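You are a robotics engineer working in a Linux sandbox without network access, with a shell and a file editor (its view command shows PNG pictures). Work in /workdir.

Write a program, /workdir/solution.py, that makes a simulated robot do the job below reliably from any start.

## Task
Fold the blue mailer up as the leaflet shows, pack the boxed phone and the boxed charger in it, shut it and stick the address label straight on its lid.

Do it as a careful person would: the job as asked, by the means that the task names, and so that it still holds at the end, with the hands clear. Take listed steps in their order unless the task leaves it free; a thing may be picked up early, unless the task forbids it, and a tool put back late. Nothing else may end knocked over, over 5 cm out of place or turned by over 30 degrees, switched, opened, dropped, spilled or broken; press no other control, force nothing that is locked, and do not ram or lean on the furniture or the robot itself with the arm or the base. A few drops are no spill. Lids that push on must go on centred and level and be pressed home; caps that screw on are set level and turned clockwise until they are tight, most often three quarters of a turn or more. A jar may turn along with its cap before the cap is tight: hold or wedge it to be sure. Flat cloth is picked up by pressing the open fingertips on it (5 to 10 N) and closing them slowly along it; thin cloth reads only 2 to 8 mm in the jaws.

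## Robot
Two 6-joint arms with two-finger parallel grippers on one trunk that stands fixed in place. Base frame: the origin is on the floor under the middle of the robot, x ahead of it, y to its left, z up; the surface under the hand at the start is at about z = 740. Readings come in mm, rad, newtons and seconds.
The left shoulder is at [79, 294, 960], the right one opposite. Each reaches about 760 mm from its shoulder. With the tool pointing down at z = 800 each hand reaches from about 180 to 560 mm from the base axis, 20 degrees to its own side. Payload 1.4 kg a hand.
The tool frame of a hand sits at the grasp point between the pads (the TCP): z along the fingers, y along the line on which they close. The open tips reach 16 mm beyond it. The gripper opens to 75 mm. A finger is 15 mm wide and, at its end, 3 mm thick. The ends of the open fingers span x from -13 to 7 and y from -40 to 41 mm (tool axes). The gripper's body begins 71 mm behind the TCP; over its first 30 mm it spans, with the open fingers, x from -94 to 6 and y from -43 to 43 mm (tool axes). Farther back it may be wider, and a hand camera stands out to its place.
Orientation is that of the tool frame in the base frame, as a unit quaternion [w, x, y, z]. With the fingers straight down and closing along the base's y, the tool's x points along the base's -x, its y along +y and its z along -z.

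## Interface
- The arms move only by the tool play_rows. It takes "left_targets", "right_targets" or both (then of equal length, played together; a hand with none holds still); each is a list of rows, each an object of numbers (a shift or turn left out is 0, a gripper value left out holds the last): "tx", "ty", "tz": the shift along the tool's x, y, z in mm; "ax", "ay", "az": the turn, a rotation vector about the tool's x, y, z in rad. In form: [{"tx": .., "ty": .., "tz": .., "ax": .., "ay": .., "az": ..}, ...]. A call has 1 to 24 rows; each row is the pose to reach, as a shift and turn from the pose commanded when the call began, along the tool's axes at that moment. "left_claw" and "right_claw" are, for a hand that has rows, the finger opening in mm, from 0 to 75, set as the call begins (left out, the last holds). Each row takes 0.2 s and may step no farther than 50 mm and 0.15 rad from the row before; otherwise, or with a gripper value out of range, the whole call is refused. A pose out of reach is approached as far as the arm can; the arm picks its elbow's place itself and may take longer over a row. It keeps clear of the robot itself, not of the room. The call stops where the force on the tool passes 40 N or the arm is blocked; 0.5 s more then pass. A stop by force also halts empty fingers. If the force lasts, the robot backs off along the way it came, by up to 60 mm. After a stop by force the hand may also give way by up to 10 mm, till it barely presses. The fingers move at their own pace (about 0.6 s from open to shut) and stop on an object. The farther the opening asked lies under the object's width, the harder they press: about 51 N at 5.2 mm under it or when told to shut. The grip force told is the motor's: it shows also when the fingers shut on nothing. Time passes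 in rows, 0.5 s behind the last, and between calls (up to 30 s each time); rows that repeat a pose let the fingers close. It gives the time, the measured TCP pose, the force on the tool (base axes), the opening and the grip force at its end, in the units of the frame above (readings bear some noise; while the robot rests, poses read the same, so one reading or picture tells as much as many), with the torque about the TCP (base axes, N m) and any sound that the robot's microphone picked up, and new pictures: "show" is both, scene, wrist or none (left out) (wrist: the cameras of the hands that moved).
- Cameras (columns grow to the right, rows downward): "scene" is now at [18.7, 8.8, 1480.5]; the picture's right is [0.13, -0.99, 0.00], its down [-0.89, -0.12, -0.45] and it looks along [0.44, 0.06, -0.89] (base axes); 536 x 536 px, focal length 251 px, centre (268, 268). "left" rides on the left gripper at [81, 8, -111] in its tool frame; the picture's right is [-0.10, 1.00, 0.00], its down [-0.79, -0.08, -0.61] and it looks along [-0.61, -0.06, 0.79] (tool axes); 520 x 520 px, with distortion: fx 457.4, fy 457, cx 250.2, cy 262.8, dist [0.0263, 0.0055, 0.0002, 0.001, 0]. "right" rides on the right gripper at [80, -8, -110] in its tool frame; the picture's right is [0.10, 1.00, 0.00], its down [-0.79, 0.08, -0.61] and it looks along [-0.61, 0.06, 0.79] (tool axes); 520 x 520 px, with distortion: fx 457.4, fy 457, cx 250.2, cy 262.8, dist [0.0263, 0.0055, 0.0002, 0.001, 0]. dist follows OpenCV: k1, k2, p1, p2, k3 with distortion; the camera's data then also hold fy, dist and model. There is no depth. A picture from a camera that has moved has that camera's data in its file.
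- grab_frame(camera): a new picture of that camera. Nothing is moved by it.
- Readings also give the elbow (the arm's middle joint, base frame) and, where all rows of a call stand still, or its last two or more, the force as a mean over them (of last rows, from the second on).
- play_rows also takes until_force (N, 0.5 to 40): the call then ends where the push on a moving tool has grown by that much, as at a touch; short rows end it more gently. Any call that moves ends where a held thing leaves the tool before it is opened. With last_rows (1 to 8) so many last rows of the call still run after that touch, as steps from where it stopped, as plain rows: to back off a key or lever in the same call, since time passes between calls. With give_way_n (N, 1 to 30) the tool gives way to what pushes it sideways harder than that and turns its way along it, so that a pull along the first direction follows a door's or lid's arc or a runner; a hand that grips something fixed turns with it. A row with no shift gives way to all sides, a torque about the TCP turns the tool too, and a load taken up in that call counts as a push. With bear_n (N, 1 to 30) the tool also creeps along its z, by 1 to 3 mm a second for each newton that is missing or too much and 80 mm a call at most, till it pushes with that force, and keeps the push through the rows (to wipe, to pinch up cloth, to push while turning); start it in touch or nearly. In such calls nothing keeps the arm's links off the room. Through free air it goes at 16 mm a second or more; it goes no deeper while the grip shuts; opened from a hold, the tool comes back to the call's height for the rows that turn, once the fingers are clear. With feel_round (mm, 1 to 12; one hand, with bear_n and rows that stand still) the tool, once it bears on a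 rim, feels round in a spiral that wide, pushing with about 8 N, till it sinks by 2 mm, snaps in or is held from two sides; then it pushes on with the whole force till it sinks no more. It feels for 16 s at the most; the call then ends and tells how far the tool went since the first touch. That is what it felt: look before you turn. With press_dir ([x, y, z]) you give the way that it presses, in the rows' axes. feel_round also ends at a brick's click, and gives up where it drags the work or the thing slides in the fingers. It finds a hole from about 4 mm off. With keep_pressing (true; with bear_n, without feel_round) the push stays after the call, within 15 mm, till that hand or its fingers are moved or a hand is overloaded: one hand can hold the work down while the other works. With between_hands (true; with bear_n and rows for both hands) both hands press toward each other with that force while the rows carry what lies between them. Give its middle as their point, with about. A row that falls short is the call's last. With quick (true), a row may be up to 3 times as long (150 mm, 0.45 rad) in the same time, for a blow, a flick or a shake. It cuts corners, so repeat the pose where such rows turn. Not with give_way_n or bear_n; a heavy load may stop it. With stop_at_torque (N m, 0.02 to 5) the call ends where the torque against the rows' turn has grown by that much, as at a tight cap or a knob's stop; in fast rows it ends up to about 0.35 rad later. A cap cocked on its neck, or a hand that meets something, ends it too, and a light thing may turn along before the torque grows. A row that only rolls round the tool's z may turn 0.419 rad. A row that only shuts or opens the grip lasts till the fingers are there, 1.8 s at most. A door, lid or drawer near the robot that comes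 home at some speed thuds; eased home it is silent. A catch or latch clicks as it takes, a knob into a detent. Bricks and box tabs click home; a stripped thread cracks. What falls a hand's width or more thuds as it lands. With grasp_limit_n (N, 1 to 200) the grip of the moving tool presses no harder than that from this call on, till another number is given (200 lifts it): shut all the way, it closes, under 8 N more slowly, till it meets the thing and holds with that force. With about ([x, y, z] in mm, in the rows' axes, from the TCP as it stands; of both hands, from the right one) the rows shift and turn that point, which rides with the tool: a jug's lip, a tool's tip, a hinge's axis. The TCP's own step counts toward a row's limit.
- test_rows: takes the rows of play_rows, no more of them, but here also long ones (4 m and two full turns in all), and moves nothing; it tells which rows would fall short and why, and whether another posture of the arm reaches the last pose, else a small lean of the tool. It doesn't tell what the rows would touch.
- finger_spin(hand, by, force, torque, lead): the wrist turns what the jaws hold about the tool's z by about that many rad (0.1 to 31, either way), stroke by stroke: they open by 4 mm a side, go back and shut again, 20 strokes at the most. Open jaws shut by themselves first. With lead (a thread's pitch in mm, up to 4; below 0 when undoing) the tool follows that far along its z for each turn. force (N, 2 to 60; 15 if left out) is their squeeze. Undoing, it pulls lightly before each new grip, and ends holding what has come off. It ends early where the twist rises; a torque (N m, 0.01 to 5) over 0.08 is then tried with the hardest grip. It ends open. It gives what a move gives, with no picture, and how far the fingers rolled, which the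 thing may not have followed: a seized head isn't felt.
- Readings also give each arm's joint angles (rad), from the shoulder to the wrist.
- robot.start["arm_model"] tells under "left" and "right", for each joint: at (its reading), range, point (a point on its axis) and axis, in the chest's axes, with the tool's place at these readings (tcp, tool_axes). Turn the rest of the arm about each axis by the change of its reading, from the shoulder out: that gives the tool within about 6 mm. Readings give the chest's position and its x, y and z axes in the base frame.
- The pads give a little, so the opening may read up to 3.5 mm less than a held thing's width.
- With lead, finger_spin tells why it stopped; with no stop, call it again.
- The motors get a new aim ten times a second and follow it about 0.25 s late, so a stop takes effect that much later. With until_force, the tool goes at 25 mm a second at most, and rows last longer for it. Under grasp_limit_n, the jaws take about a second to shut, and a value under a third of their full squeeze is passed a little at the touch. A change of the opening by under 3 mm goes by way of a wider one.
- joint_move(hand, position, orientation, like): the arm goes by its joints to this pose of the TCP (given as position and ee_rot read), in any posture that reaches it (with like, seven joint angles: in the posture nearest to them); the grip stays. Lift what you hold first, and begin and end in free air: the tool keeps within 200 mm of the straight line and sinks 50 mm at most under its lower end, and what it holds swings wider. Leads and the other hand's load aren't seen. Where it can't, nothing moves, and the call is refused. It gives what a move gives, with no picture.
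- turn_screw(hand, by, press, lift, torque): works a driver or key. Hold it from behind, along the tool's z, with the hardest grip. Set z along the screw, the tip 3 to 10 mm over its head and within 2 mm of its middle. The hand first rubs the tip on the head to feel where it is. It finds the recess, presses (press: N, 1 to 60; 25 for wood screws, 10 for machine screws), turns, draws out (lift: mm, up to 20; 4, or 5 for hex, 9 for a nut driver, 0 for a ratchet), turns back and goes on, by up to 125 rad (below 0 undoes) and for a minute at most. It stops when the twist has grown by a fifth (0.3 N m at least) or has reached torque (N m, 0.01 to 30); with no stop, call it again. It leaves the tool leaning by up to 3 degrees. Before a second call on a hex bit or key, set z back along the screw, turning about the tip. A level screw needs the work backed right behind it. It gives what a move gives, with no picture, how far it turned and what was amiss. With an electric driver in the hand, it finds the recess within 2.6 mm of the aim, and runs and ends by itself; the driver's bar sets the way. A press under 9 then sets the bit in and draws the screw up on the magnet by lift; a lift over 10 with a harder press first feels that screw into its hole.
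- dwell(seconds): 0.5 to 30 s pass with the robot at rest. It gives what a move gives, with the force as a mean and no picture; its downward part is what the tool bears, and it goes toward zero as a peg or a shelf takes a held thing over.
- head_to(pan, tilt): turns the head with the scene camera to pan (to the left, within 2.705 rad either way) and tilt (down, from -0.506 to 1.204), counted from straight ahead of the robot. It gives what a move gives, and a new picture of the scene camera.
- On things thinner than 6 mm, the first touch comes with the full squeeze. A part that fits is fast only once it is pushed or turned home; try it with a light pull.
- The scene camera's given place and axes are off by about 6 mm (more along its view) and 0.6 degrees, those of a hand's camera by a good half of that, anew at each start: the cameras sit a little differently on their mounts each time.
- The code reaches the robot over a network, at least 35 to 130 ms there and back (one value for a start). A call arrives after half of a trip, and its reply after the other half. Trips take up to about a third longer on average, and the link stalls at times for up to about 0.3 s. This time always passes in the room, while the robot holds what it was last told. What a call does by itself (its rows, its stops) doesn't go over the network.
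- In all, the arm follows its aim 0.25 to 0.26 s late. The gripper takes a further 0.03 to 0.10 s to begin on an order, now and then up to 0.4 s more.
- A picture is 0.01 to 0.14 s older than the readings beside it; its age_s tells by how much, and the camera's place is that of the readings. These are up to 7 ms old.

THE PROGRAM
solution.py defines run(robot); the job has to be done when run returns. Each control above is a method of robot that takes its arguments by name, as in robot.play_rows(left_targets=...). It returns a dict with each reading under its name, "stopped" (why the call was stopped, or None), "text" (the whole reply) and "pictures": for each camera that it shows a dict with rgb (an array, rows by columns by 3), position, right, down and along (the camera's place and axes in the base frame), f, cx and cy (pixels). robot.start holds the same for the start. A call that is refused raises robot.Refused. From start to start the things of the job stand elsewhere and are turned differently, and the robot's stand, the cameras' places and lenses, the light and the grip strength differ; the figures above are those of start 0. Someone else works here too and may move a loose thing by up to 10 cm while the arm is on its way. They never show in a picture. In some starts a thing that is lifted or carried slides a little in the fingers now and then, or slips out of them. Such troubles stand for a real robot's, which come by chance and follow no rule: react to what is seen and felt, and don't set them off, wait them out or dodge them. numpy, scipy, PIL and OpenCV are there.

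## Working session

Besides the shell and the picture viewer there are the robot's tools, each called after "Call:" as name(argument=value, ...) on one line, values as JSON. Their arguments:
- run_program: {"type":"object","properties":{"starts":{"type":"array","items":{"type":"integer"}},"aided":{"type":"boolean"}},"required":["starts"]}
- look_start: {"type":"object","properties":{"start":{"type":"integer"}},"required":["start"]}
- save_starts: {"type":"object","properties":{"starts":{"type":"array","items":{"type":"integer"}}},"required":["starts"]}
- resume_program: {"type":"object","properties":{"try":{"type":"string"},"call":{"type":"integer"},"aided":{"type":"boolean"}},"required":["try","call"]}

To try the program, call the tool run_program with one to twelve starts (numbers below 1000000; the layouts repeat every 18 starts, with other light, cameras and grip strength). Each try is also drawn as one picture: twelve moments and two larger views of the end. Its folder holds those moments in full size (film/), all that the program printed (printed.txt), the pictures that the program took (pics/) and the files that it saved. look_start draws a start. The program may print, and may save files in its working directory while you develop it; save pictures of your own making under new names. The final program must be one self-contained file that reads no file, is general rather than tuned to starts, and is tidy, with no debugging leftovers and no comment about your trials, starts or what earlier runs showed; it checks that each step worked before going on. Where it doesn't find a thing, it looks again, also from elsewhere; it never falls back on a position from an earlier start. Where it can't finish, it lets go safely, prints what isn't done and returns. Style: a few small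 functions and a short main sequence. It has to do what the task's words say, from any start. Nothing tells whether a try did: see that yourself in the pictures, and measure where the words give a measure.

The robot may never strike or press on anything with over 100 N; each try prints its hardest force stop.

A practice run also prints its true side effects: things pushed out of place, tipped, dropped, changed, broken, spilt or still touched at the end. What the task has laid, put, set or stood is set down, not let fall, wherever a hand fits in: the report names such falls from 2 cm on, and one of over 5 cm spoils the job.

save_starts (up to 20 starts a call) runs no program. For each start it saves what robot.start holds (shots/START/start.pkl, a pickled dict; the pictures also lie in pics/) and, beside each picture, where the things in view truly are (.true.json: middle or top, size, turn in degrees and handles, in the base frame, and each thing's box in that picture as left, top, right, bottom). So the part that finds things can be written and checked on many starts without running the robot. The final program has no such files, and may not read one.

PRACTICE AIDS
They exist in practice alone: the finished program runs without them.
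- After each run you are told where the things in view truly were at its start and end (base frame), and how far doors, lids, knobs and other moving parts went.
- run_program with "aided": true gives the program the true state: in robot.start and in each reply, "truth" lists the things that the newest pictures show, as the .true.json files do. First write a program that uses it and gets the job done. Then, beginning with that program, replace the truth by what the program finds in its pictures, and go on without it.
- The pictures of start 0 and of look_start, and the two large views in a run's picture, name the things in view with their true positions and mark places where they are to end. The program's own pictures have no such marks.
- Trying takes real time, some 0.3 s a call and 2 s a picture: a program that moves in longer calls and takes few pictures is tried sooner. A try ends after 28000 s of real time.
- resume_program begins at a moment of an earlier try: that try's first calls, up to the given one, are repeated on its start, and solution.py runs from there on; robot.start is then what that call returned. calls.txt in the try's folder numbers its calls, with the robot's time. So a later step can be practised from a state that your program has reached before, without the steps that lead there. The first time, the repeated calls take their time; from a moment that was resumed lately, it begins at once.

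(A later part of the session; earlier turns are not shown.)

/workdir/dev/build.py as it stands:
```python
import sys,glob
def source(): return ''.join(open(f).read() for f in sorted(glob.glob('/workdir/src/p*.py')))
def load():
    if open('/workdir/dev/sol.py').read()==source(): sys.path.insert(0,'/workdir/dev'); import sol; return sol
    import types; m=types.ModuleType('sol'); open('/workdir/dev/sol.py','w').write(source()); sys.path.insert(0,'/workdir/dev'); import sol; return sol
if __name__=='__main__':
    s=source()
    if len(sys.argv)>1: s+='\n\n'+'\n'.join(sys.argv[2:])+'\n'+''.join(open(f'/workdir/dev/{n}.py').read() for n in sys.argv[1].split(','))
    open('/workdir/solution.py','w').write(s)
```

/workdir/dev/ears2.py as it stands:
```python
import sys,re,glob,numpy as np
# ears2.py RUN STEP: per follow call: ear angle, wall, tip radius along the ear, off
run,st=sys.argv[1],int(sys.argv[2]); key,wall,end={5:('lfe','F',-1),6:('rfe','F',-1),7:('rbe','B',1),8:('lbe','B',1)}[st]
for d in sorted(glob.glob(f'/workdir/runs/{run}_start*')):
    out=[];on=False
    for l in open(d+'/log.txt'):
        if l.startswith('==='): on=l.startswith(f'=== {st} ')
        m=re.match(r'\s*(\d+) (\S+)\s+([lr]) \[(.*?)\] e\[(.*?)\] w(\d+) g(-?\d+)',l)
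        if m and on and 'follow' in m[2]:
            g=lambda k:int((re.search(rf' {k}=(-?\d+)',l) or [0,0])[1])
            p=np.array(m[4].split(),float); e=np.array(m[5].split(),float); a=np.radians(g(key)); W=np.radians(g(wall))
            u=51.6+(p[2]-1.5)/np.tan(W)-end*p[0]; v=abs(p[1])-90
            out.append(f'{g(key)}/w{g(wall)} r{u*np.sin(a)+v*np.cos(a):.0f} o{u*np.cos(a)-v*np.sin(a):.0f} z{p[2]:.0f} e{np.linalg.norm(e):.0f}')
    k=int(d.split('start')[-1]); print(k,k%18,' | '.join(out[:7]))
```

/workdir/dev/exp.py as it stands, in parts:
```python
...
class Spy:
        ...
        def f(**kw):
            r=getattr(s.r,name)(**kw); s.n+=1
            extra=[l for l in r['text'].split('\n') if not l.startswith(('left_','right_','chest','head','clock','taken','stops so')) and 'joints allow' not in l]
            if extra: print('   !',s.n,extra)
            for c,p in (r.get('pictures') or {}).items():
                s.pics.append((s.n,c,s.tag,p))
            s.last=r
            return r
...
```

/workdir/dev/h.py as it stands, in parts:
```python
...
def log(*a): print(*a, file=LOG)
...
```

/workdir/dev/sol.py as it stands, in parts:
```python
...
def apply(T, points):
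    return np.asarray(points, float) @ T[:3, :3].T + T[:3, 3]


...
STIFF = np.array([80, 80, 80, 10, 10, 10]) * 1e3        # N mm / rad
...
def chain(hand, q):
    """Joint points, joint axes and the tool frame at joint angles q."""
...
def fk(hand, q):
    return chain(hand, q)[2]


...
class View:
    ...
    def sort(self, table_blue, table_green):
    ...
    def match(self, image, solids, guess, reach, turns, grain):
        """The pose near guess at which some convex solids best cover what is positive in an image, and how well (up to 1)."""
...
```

```bash
cd /workdir/dev; grep '   !' ../runs/099_start90/log.txt | cut -c1-220; awk '$1+0>=117 && $1+0<=124' ../runs/099_start93/log.txt | cut -c1-140; sed -n 118,123p ../runs/099_start93/calls.txt | cut -c1-400;  cat > lag3.py <<'E'
import sys,glob,pickle,re,numpy as np
import build; S=build.load(); from sol import *
def records(path):
    with open(path,'rb') as f:
        while f.peek(1): yield pickle.load(f)
for run in sys.argv[1:]:
  for d in sorted(glob.glob(f'/workdir/runs/{run}_start*')):
    ev=[]
    for l in open(d+'/log.txt'):
        m=re.match(r"   ! (\d+) .*stopped in row \d+ \((\w).*?: (the held|the force|.{10})",l)
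        if m: ev.append((int(m[1]),f'[{m[1]} STOP {m[2]} {m[3][4:]}]'))
        m=re.match(r'=== (9|10|11) .*call (\d+)',l)
        if m: ev.append((int(m[2]),f'<<{m[1]}>>'))
    last={'left':0,'right':0}
    for x in records(d+'/servo.pkl'):
        if 'stand_by' in x[2] and x[8].get('jaws') is not None:
            e=np.linalg.norm(fk(x[1],x[5]-np.array([5,11,9,7,8,7])*1e-3*x[6])[:3,3]-fk(x[1],x[4])[:3,3])
            s=int(e>6.5)
            if s!=last[x[1]]: ev.append((x[0],f'{x[0]}{x[1][0]}={e:.0f}'))
            last[x[1]]=s
    print(d.split('start')[-1],' '.join(e for _,e in sorted(ev)))
E
python3 lag3.py 096 098 099
```

```text
   ! 148 ['stopped in row 8 (left hand): the held thing left the tool; the commanded pose is now the measured one']
   ! 161 ['stopped in row 8 (left hand): the held thing left the tool; the commanded pose is now the measured one']
   ! 348 ['stopped in row 2 (left hand): the force on the tool passed its limit at 40 N (the readings are from after the stop); the commanded pose is now the measured one']
   ! 365 ['heard: click']
   ! 366 ['stopped in row 3 (left hand): the held thing left the tool; the commanded pose is now the measured one']
   ! 412 ['stopped in row 4 (right hand): the held thing left the tool; the commanded pose is now the measured one']
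   ! 417 ['heard: click']
117 pry_front/press:542          l [-82.4  43.4   1.3] e[-0.9 -1.6  0.6] w74 g0 r20 | M[358 -2 1.2] 
118 step/pry_front:1120          l [-86.3  43.7   1. ] e[-3.8 -1.3 -0.1] w60 g8 r18 | M[358 -2 1.2] 
119 step/pry_front:1121          l [-83.7  43.4   9.8] e[ 1.7  0.  -0.5] w60 g7 r18 | M[358 -2 1.2] F=16
121 step/pry_front:1124          l [-74.1  42.1  15.9] e[ 4.8 -1.  -4.6] w42 g0 r14 | M[359 -2 1.0] t1 F=8
122 step/pry_front:1125          l [-68.5  36.3  22.7] e[ 5.6 -6.8  4.5] w48 g0 r3 | M[362 -4 1.2] F=10
123 step/pry_front:1126          l [-86.2  40.6  79.3] e[ 1.4 -2.6 -5.7] w70 g0 r6 | M[361 -3 1.0] F=10
124 stand_by/travel:482          l [ 19.6 194.  230.2] e[ 0.8  1.4 -3. ] w75 g0 r4 | M[361 -3 1.1] F=10
118 216.4 s play_rows
119 218.7 s play_rows
120 221.2 s play_rows
121 222.1 s play_rows
122 223.3 s play_rows
123 225.3 s play_rows
55 <<9>> <<10>> <<11>>
56 <<9>> [602 STOP l force] <<10>> <<11>>
58 [208 STOP l held] 215l=8 238l=6 266l=7 280l=6 285r=7
59 [219 STOP l force] 288r=7 353l=7 381l=4 <<9>> [395 STOP r force] [468 STOP r force] 595r=4
60 <<9>> [346 STOP r force] [391 STOP r force]
61 <<9>>
63 <<9>> [516 STOP l force] [544 STOP r force] [598 STOP r force]
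64 <<9>>
66 <<9>> <<10>> [448 STOP l force] <<11>>
67 <<9>> <<10>> <<11>>
69 
70 [309 STOP l force]
72 [172 STOP l held] [175 STOP l force] 209r=9 [267 STOP r force] 275r=3 <<9>> <<10>> <<11>>
73 <<9>> <<10>> <<11>>
75 [136 STOP l force] 143l=7 215l=6 300l=8 358l=5 382l=7 <<9>> [429 STOP l force] [430 STOP l force] [491 STOP l force] [530 STOP l held] 537l=1 [555 STOP r force] [564 STOP l held] 611l=8 [630 STOP r force] 681l=3
76 [231 STOP l held] 251r=8 313r=6 343r=7 <<9>> [429 STOP r force] <<10>> 452r=4 [486 STOP r held] <<11>> 510l=7 554l=2 [720 STOP l force]
78 <<9>> [415 STOP l held] <<10>> <<11>>
80 <<9>> <<10>> [511 STOP r force] <<11>> [778 STOP l force]
81 [249 STOP l held] 270l=7 293l=5 325l=7 358r=7 390l=6 <<9>> [458 STOP r force] <<10>> 497r=3 <<11>> [719 STOP r held] 789r=7
83 <<9>> [475 STOP l force] [544 STOP l force]
86 [159 STOP l force] 167l=8 [242 STOP l held] 279r=8 [328 STOP r force] 336r=4 338l=3 <<9>> <<10>> [545 STOP r held] <<11>> [759 STOP l force]
87 
88 
89 [182 STOP l force] [237 STOP l held] 245l=12 285r=8 376r=5 <<9>> 447l=6 [493 STOP l held] [589 STOP l force] [590 STOP l held] [622 STOP r force] [665 STOP l force]
100 [202 STOP l held] 210l=8 286r=10 483l=6 <<9>> [523 STOP l held] [529 STOP l held] <<10>> 553r=5 [582 STOP r held] <<11>>
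101 [163 STOP l force] [164 STOP l held] <<9>> [467 STOP l held] [468 STOP l held] [472 STOP l held] [480 STOP l held] [535 STOP r force] [547 STOP l held] [607 STOP l held] [677 STOP l held]
103 <<9>> [425 STOP l held] [427 STOP l held] <<10>> [486 STOP r held] <<11>>
105 [102 STOP l force] [125 STOP l force] [184 STOP l force] [289 STOP r force] <<9>> [543 STOP l held] [546 STOP l held] [617 STOP l held] [691 STOP l held]
106 <<9>> [447 STOP l force] [483 STOP l force] [507 STOP l held] <<10>> 543r=9 [584 STOP r held] [586 STOP r held] 605r=3 <<11>>
107 
90 [148 STOP l held] [161 STOP l held] 194r=8 226l=7 319l=6 <<9>> [348 STOP l force] [366 STOP l held] <<10>> 381r=5 [412 STOP r held] <<11>>
91 [241 STOP l held] 246l=8 306r=8 <<9>> [417 STOP l force] 421l=1 423r=2 [477 STOP l force] [489 STOP l held] [491 STOP l held] <<10>> <<11>> [726 STOP r held]
92 <<9>> [455 STOP l held] [457 STOP l held] [459 STOP l held] [463 STOP r force] [466 STOP l held] [469 STOP l held] [470 STOP l held] [474 STOP l held] [477 STOP l held] [478 STOP l held] [482 STOP l held] [490 STOP l held] [491 STOP l held] [493 STOP l held] [501 STOP l held] [544 STOP l held] [545 STOP l held] [551 STOP l held] [555 STOP l held] [560 STOP l held] [561 STOP l held] [563 STOP l held] [573 STOP l held] [577 STOP l held] [626 STOP r force] [631 STOP l held] [634 STOP l held] [635 STOP l held] [637 STOP l held] [645 STOP l held] [653 STOP l held] [654 STOP l held] [656 STOP l held] [703 STOP l held] [711 STOP l held] [714 STOP l held] [720 STOP l held] [732 STOP l held]
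93 [120 STOP l held] 172l=7 203l=6 227l=9 346l=4 <<9>> [543 STOP l force] [664 STOP l held]
95 [161 STOP l force] 300l=7 358l=6 <<9>> [413 STOP l held] [415 STOP l held] [416 STOP l held] [422 STOP l held] [425 STOP l held] [431 STOP l held] [435 STOP l held] [493 STOP l held] [494 STOP l held] [497 STOP l held] [501 STOP l held] [504 STOP l held] [506 STOP l held] [514 STOP l held] [522 STOP l held] [524 STOP l held] [527 STOP l held] [528 STOP l held] [578 STOP l held] [599 STOP l held] [654 STOP l held] [660 STOP l held]
97 <<9>> [344 STOP l held] <<10>> <<11>>
```

```bash
cd /workdir/dev; cat > comp.py <<'E'
import sys,glob,pickle,re,numpy as np
import build; S=build.load(); from sol import *
np.set_printoptions(precision=2,suppress=True,linewidth=200)
def records(path):
    with open(path,'rb') as f:
        while f.peek(1): yield pickle.load(f)
for x in records('/workdir/runs/099_start97/servo.pkl'):
    if 'follow' in x[2]:
        p,a,T=chain(x[1],x[3]); J=np.cross(a,apply(T,16*Z)-p); C=J.T@(J/STIFF[:,None])
        print(x[0],x[2][:9],x[1][0],'eig',np.linalg.eigvalsh(C),'loop gain',np.sort(np.linalg.eigvals(C@np.diag([.22,.22,.4])).real))
E
python3 comp.py; grep 'shut_lid/follow' ../runs/099_start97/log.txt | cut -c1-95 | head -30
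```

```text
214 fold_ear/ l eig [0.47 4.27 7.35] loop gain [0.12 1.23 1.92]
215 fold_ear/ l eig [0.51 4.42 7.58] loop gain [0.13 1.23 2.04]
216 fold_ear/ l eig [0.54 4.54 7.8 ] loop gain [0.14 1.22 2.16]
217 fold_ear/ l eig [0.55 4.63 7.99] loop gain [0.14 1.22 2.25]
244 fold_ear/ r eig [0.45 4.54 8.68] loop gain [0.12 1.14 2.46]
245 fold_ear/ r eig [0.46 4.67 8.94] loop gain [0.13 1.16 2.58]
246 fold_ear/ r eig [0.47 4.79 9.21] loop gain [0.13 1.17 2.7 ]
247 fold_ear/ r eig [0.47 4.89 9.46] loop gain [0.13 1.18 2.81]
266 fold_ear/ r eig [1.69 5.31 5.97] loop gain [0.43 1.26 1.92]
267 fold_ear/ r eig [1.2  5.01 6.71] loop gain [0.31 1.34 1.91]
268 fold_ear/ r eig [0.88 4.86 7.61] loop gain [0.23 1.32 2.09]
269 fold_ear/ r eig [0.77 4.9  8.02] loop gain [0.2  1.3  2.28]
296 fold_ear/ l eig [2.13 5.11 5.74] loop gain [0.53 1.13 2.01]
297 fold_ear/ l eig [1.54 5.22 5.87] loop gain [0.39 1.24 1.91]
298 fold_ear/ l eig [1.14 4.96 6.49] loop gain [0.29 1.31 1.9 ]
299 fold_ear/ l eig [1.   4.86 6.76] loop gain [0.25 1.31 1.95]
555 shut_lid/ r eig [2.47 6.18 8.51] loop gain [0.79 1.46 2.19]
556 shut_lid/ r eig [2.38 6.09 8.56] loop gain [0.76 1.44 2.2 ]
557 shut_lid/ r eig [2.38 6.09 8.56] loop gain [0.76 1.44 2.2 ]
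558 shut_lid/ r eig [2.38 6.09 8.56] loop gain [0.76 1.44 2.2 ]
559 shut_lid/ r eig [2.2  6.07 9.08] loop gain [0.71 1.39 2.39]
560 shut_lid/ r eig [2.2  6.07 9.08] loop gain [0.71 1.39 2.39]
561 shut_lid/ r eig [2.2  6.07 9.08] loop gain [0.71 1.39 2.39]
562 shut_lid/ r eig [1.94 6.1  9.86] loop gain [0.62 1.35 2.7 ]
563 shut_lid/ r eig [1.94 6.1  9.86] loop gain [0.62 1.35 2.7 ]
564 shut_lid/ r eig [1.94 6.1  9.86] loop gain [0.62 1.35 2.7 ]
565 shut_lid/ r eig [ 1.68  6.13 10.37] loop gain [0.52 1.35 2.94]
566 shut_lid/ r eig [ 1.68  6.13 10.37] loop gain [0.52 1.35 2.94]
567 shut_lid/ r eig [ 1.46  6.16 10.53] loop gain [0.44 1.37 3.08]
568 shut_lid/ r eig [ 1.46  6.16 10.53] loop gain [0.44 1.37 3.08]
569 shut_lid/ r eig [ 1.46  6.16 10.53] loop gain [0.44 1.37 3.08]
570 shut_lid/ r eig [ 1.29  6.14 10.3 ] loop gain [0.37 1.39 3.1 ]
571 shut_lid/ r eig [ 1.29  6.14 10.3 ] loop gain [0.37 1.39 3.1 ]
572 shut_lid/ r eig [ 1.29  6.14 10.3 ] loop gain [0.37 1.39 3.1 ]
573 shut_lid/ r eig [1.2  6.1  9.85] loop gain [0.33 1.41 3.03]
574 shut_lid/ r eig [1.2  6.1  9.85] loop gain [0.33 1.41 3.03]
575 shut_lid/ r eig [1.2  6.1  9.85] loop gain [0.33 1.41 3.03]
576 shut_lid/ r eig [1.13 5.93 9.08] loop gain [0.3  1.41 2.83]
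577 shut_lid/ r eig [1.13 5.93 9.08] loop gain [0.3  1.41 2.83]
578 shut_lid/ r eig [1.13 5.93 9.08] loop gain [0.3  1.41 2.83]
579 shut_lid/ r eig [1.14 5.7  8.14] loop gain [0.29 1.39 2.57]
580 shut_lid/ r eig [1.14 5.7  8.14] loop gain [0.29 1.39 2.57]
581 shut_lid/ r eig [1.2  5.46 7.3 ] loop gain [0.29 1.37 2.33]
582 shut_lid/ r eig [1.16 5.51 7.68] loop gain [0.29 1.38 2.4 ]
555 shut_lid/follow:555          r [ -4.3  35.6 128.5] e[10.5 -1.3 -3.9] w28 g0 r8 | M[365 15 -
556 shut_lid/follow:555          r [-41.9  37.6 136.3] e[-14.3   1.7   1.9] w54 g0 r6 | M[365 1
557 shut_lid/follow:555          r [-33.7  37.2 135.9] e[-6.   1.3  1.5] w54 g0 r6 | M[365 15 -
558 shut_lid/follow:555          r [-30.   36.2 135.3] e[-2.3  0.3  0.9] w54 g0 r1 | M[365 15 -
559 shut_lid/follow:555          r [-26.5  35.1 129.2] e[ 4.5 -1.7 -1.5] w56 g1 r6 | M[365 15 -
560 shut_lid/follow:555          r [-28.   35.7 129.5] e[ 3.  -1.1 -1.2] w56 g0 r9 | M[365 15 -
561 shut_lid/follow:555          r [-29.6  36.6 130.4] e[ 1.4 -0.2 -0.3] w56 g0 r5 | M[365 15 -
562 shut_lid/follow:555          r [-33.3  35.4 124.8] e[-3.8 -3.3 -2.3] w52 g0 r7 | M[365 15 -
563 shut_lid/follow:555          r [-29.7  39.6 129.3] e[-0.2  1.   2.2] w52 g1 r2 | M[365 15 -
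564 shut_lid/follow:555          r [-29.8  39.5 128.9] e[-0.2  0.8  1.8] w52 g1 r4 | M[365 15 -
565 shut_lid/follow:555          r [-29.9  38.1 120.9] e[-2.6 -2.1 -3. ] w49 g1 r7 | M[365 15 -
566 shut_lid/follow:555          r [-27.1  38.9 124.4] e[ 0.2 -1.4  0.5] w49 g1 r2 | M[365 15 -
567 shut_lid/follow:555          r [-23.   39.1 123.4] e[ 1.4 -2.6  2.2] w45 g0 r5 | M[365 15 -
568 shut_lid/follow:555          r [-24.   39.5 122.6] e[ 0.4 -2.1  1.4] w45 g0 r3 | M[365 15 -
569 shut_lid/follow:555          r [-24.8  42.  122.8] e[-0.4  0.4  1.5] w45 g0 r5 | M[365 15 -
570 shut_lid/follow:555          r [-24.5  41.2 116.7] e[-3.4 -1.4 -2.5] w41 g0 r5 | M[365 15 -
571 shut_lid/follow:555          r [-22.6  42.5 116.4] e[-1.5 -0.2 -2.8] w41 g0 r7 | M[365 15 -
572 shut_lid/follow:555          r [-19.4  44.5 118.7] e[ 1.7  1.8 -0.5] w41 g0 r8 | M[365 15 -
573 shut_lid/follow:555          r [-10.5  46.  125.4] e[7.4 3.  6.9] w36 g2 r5 | M[365 15 -5.6
574 shut_lid/follow:555          r [-16.3  46.2 117.6] e[ 1.5  3.2 -1. ] w36 g2 r4 | M[365 15 -
575 shut_lid/follow:555          r [-16.6  45.9 116.7] e[ 1.2  2.9 -1.8] w36 g2 r4 | M[365 15 -
576 shut_lid/follow:555          r [-23.5  45.9 106.6] e[ 1.1  2.  -2.2] w36 g2 r5 | M[365 15 -
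577 shut_lid/follow:555          r [-23.3  45.8 106.7] e[ 1.3  1.9 -2.1] w37 g2 r4 | M[365 15 -
578 shut_lid/follow:555          r [-23.2  45.7 107. ] e[ 1.3  1.8 -1.8] w37 g2 r3 | M[365 15 -
579 shut_lid/follow:555          r [-27.8  46.1  99.8] e[2.1 1.5 1.7] w37 g2 r5 | M[365 15 -5.6
580 shut_lid/follow:555          r [-28.4  45.7  98.4] e[1.4 1.1 0.3] w37 g2 r4 | M[365 15 -5.6
581 shut_lid/follow:555          r [-32.4  45.4  87.2] e[ 0.8  0.3 -1. ] w37 g3 r5 | M[365 15 -
582 shut_lid/follow:555          r [-36.   45.7  83.7] e[0.2 1.7 1.2] w32 g3 r4 | M[365 15 -5.6
```

```bash
cd /workdir; grep -n '^def \|^class ' src/p3_see.py src/p5_pack.py; awk '/^def stand_by/,0' src/p3_see.py | head -80
```

```text
src/p3_see.py:5:def camera_frame(picture):
src/p3_see.py:10:def project(picture, points):
src/p3_see.py:19:def sample(image, pixels):
src/p3_see.py:23:def hues(rgb):
src/p3_see.py:29:def table_tint(picture):
src/p3_see.py:37:def outline_points():
src/p3_see.py:54:def panel_frames(angles):
src/p3_see.py:58:def carried(frames, points):
src/p3_see.py:62:def visible_edges(frames, angles, eye):
src/p3_see.py:82:class View:
src/p3_see.py:169:class Edges:
src/p3_see.py:181:def improve(misses, x, spread, weight, scale):
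src/p3_see.py:196:def panel_solids(angles):
src/p3_see.py:200:def match_mailer(view, angles, guess, reach, turns):
src/p3_see.py:204:def match_thing(view, thing, guess, reach, turns, grain):
src/p3_see.py:212:def find_thing(view, thing, guess, reach, turned):
src/p3_see.py:219:def find_closely(cell, thing, hand):
src/p3_see.py:228:def find_room(cell, view):
src/p3_see.py:240:def packed_pose(box, good, yaw=90):
src/p3_see.py:245:def places(cell, thing):
src/p3_see.py:254:def find_loose(cell, view):
src/p3_see.py:267:def seek(cell, find):
src/p3_see.py:284:def seek_closely(cell, thing):
src/p3_see.py:296:def guesses(cell, name):
src/p3_see.py:307:def track(cell, views, doubt=()):
src/p3_see.py:346:def stand_by(cell, hand):
src/p3_see.py:357:def look(cell, doubt=()):
src/p3_see.py:373:def has_moved(cell, hand):
src/p3_see.py:382:def approach(hand, T, jaws):
src/p3_see.py:391:def calibration_poses(cell, hand, count=10):
src/p3_see.py:409:def settle_view(view, T, reaches):
src/p3_see.py:419:def calibrate(cell, views):
src/p5_pack.py:5:def footprint(good):
src/p5_pack.py:11:def grasps(good):
src/p5_pack.py:15:def best_grasp(cell, good, pose):
src/p5_pack.py:26:def free_spot(cell, good):
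src/p5_pack.py:45:def slide_good(cell, good, target):
src/p5_pack.py:61:def in_the_way(cell):
src/p5_pack.py:67:def make_room(cell):
src/p5_pack.py:79:def set_down(cell, good, T, pose):
src/p5_pack.py:90:def pack(cell, good):
src/p5_pack.py:123:def at_label(x, z, gape, yaw, lean):
src/p5_pack.py:128:def over_lid(x, z, yaw, lean, gape=0):
src/p5_pack.py:133:def label_plan(cell):
src/p5_pack.py:149:def take_label(cell, yaw, lean):
src/p5_pack.py:168:def lay_label(cell, yaw, lean):
src/p5_pack.py:188:def stick_label(cell):
src/p5_pack.py:201:def press_label(cell, yaw):
def stand_by(cell, hand):
    """Take a hand to where its camera sees the mailer from the side, out of the other hand's way."""
    s, target, space = SIDE[hand], cell.mailer.pose[:3, 3] + [15, 0, 45], Space(cell, hand, 75)
    options = sorted(((yaw, to_x, to_y, far) for yaw in (-95, -80, -65, -45, -20, 10) for to_x in (0, -15, -30) for to_y in (22, 10, -5)
                      for far in (420, 360, 300)), key=lambda option: np.abs(np.subtract(option, (-95, 0, 22, 420))) @ [1, 1, 2, 1])
    poses = (aim_camera(hand, target, tilt(yaw * s, to_x, to_y * s), far) for yaw, to_x, to_y, far in options)
    T = next((T for T in poses if space.ease([T]) > 8), cell.arms[hand].goal)
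    if gap(T, cell.arms[hand].goal)[0] > 15 or cell.arms[hand].width < 70:
        travel(cell, hand, T, 75)


def look(cell, doubt=()):
    """Find the mailer and its angles anew, with the head's camera and those of the free hands, and whatever else has been handled."""
    free = [hand for hand in SIDE if not cell.held or hand != cell.held[0]]
    for hand in sorted(free, key=lambda hand: cell.arms[hand].goal[2, 3]):
        stand_by(cell, hand)
    cell.mailer.pose, cell.angles = track(cell, [View(cell, name) for name in ['scene', *free]], doubt)
    unsure = [thing for thing in (*cell.goods, cell.label) if not thing.sure]
    if unsure and not cell.held:
        for hand in SIDE:
            park(cell, hand)
        with suppress(Trouble):
            seek(cell, find_loose)
        for thing in unsure:
            seek_closely(cell, thing)


def has_moved(cell, hand):
    """Whether somebody has moved the mailer while a hand was on its way; if so, its new pose is noted."""
    pose = track(cell, [View(cell, 'scene'), View(cell, hand)])[0]
    moved = gap(pose, cell.mailer.pose) @ [1, 100] > 10
    if moved:
        cell.mailer.pose = pose
    return moved


def approach(hand, T, jaws):
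    """Go to a pose near the mailer, and make sure that it is still there."""
    hand.travel(T, jaws)
    if not hand.cell.held and has_moved(hand.cell, hand.name):
        raise Trouble('the mailer has moved')


# ---------------------------------------------------------------- calibration

def calibration_poses(cell, hand, count=10):
    """Poses of a hand over the working place, as unlike as can be, from which its camera sees much of the flat blank."""
    start, s, chance = cell.robot.start, SIDE[hand], np.random.default_rng(0)
    mount, space = inv(read_tool(start, hand)) @ camera_frame(start['pictures'][hand]), Space(cell, hand, 75)
    outline, good = apply(cell.mailer.pose, EDGE_POINT[EDGE_CREASE == 0][::2]), []
    for yaw, to_x, to_y, x, y, z in chance.uniform([-100, -30, -15, -100, -100, 70], [100, 20, 45, 100, 200, 190], (700, 6)):
        T = at(apply(cell.place, [x, y * s, z]), tilt(yaw * s, to_x, to_y * s))
        u, v = project(start['pictures'][hand], apply(inv(T @ mount), outline)).T
        shown = ((np.abs(u - 260) < np.where(v < 190, 240, 90)) & (v > 20) & (v < 390)).sum()
        if shown > 50 and margin(hand, T) > .15 and space.room(ik(hand, T)).min() > 20:
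            good.append((shown, T))
    poses = [T for _, T in sorted(good, key=lambda option: -option[0])[:max(40, len(good) // 2)]]
    joints, chosen = np.array([ik(hand, T) for T in poses]) * [2, 2, 2, 1.5, 1.5, 1], [0]
    while len(chosen) < count:
        chosen.append(cdist(joints, joints[chosen]).min(1).argmax())
    return sorted((poses[k] for k in chosen), key=lambda T: ik(hand, T)[5])


def settle_view(view, T, reaches):
    """Move one view's camera until the flat blank's outline fits; returns the edges and their median miss."""
    flat, x = dict.fromkeys(PANELS, 0), np.zeros(6)
    frames = panel_frames(flat)
    for reach in reaches:
        edges = view.edges(twist(x) @ T, flat, reach)
        x = improve(lambda x: edges.misses(twist(x) @ T @ frames), x, 20 * CAMERA_SPREAD, .2, max(1, reach / 4))
    return edges, np.median(np.abs(np.r_[edges.misses(twist(x) @ T @ frames), 9]))


def calibrate(cell, views):
    """Fit the arms' errors, the head camera's and the blank's pose to views of the flat blank."""
    def state(x):
        errors = dict(zip(('left', 'right', 'scene', 'blank'), np.split(x, np.cumsum([len(ERROR_SPREAD)] * 2 + [6]))))
        errors.update({hand: errors[hand] + ERROR_MEAN for hand in SIDE})
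        return errors, start @ frame(turn(Z, x[-1]), [*x[-3:-1], 0])
```

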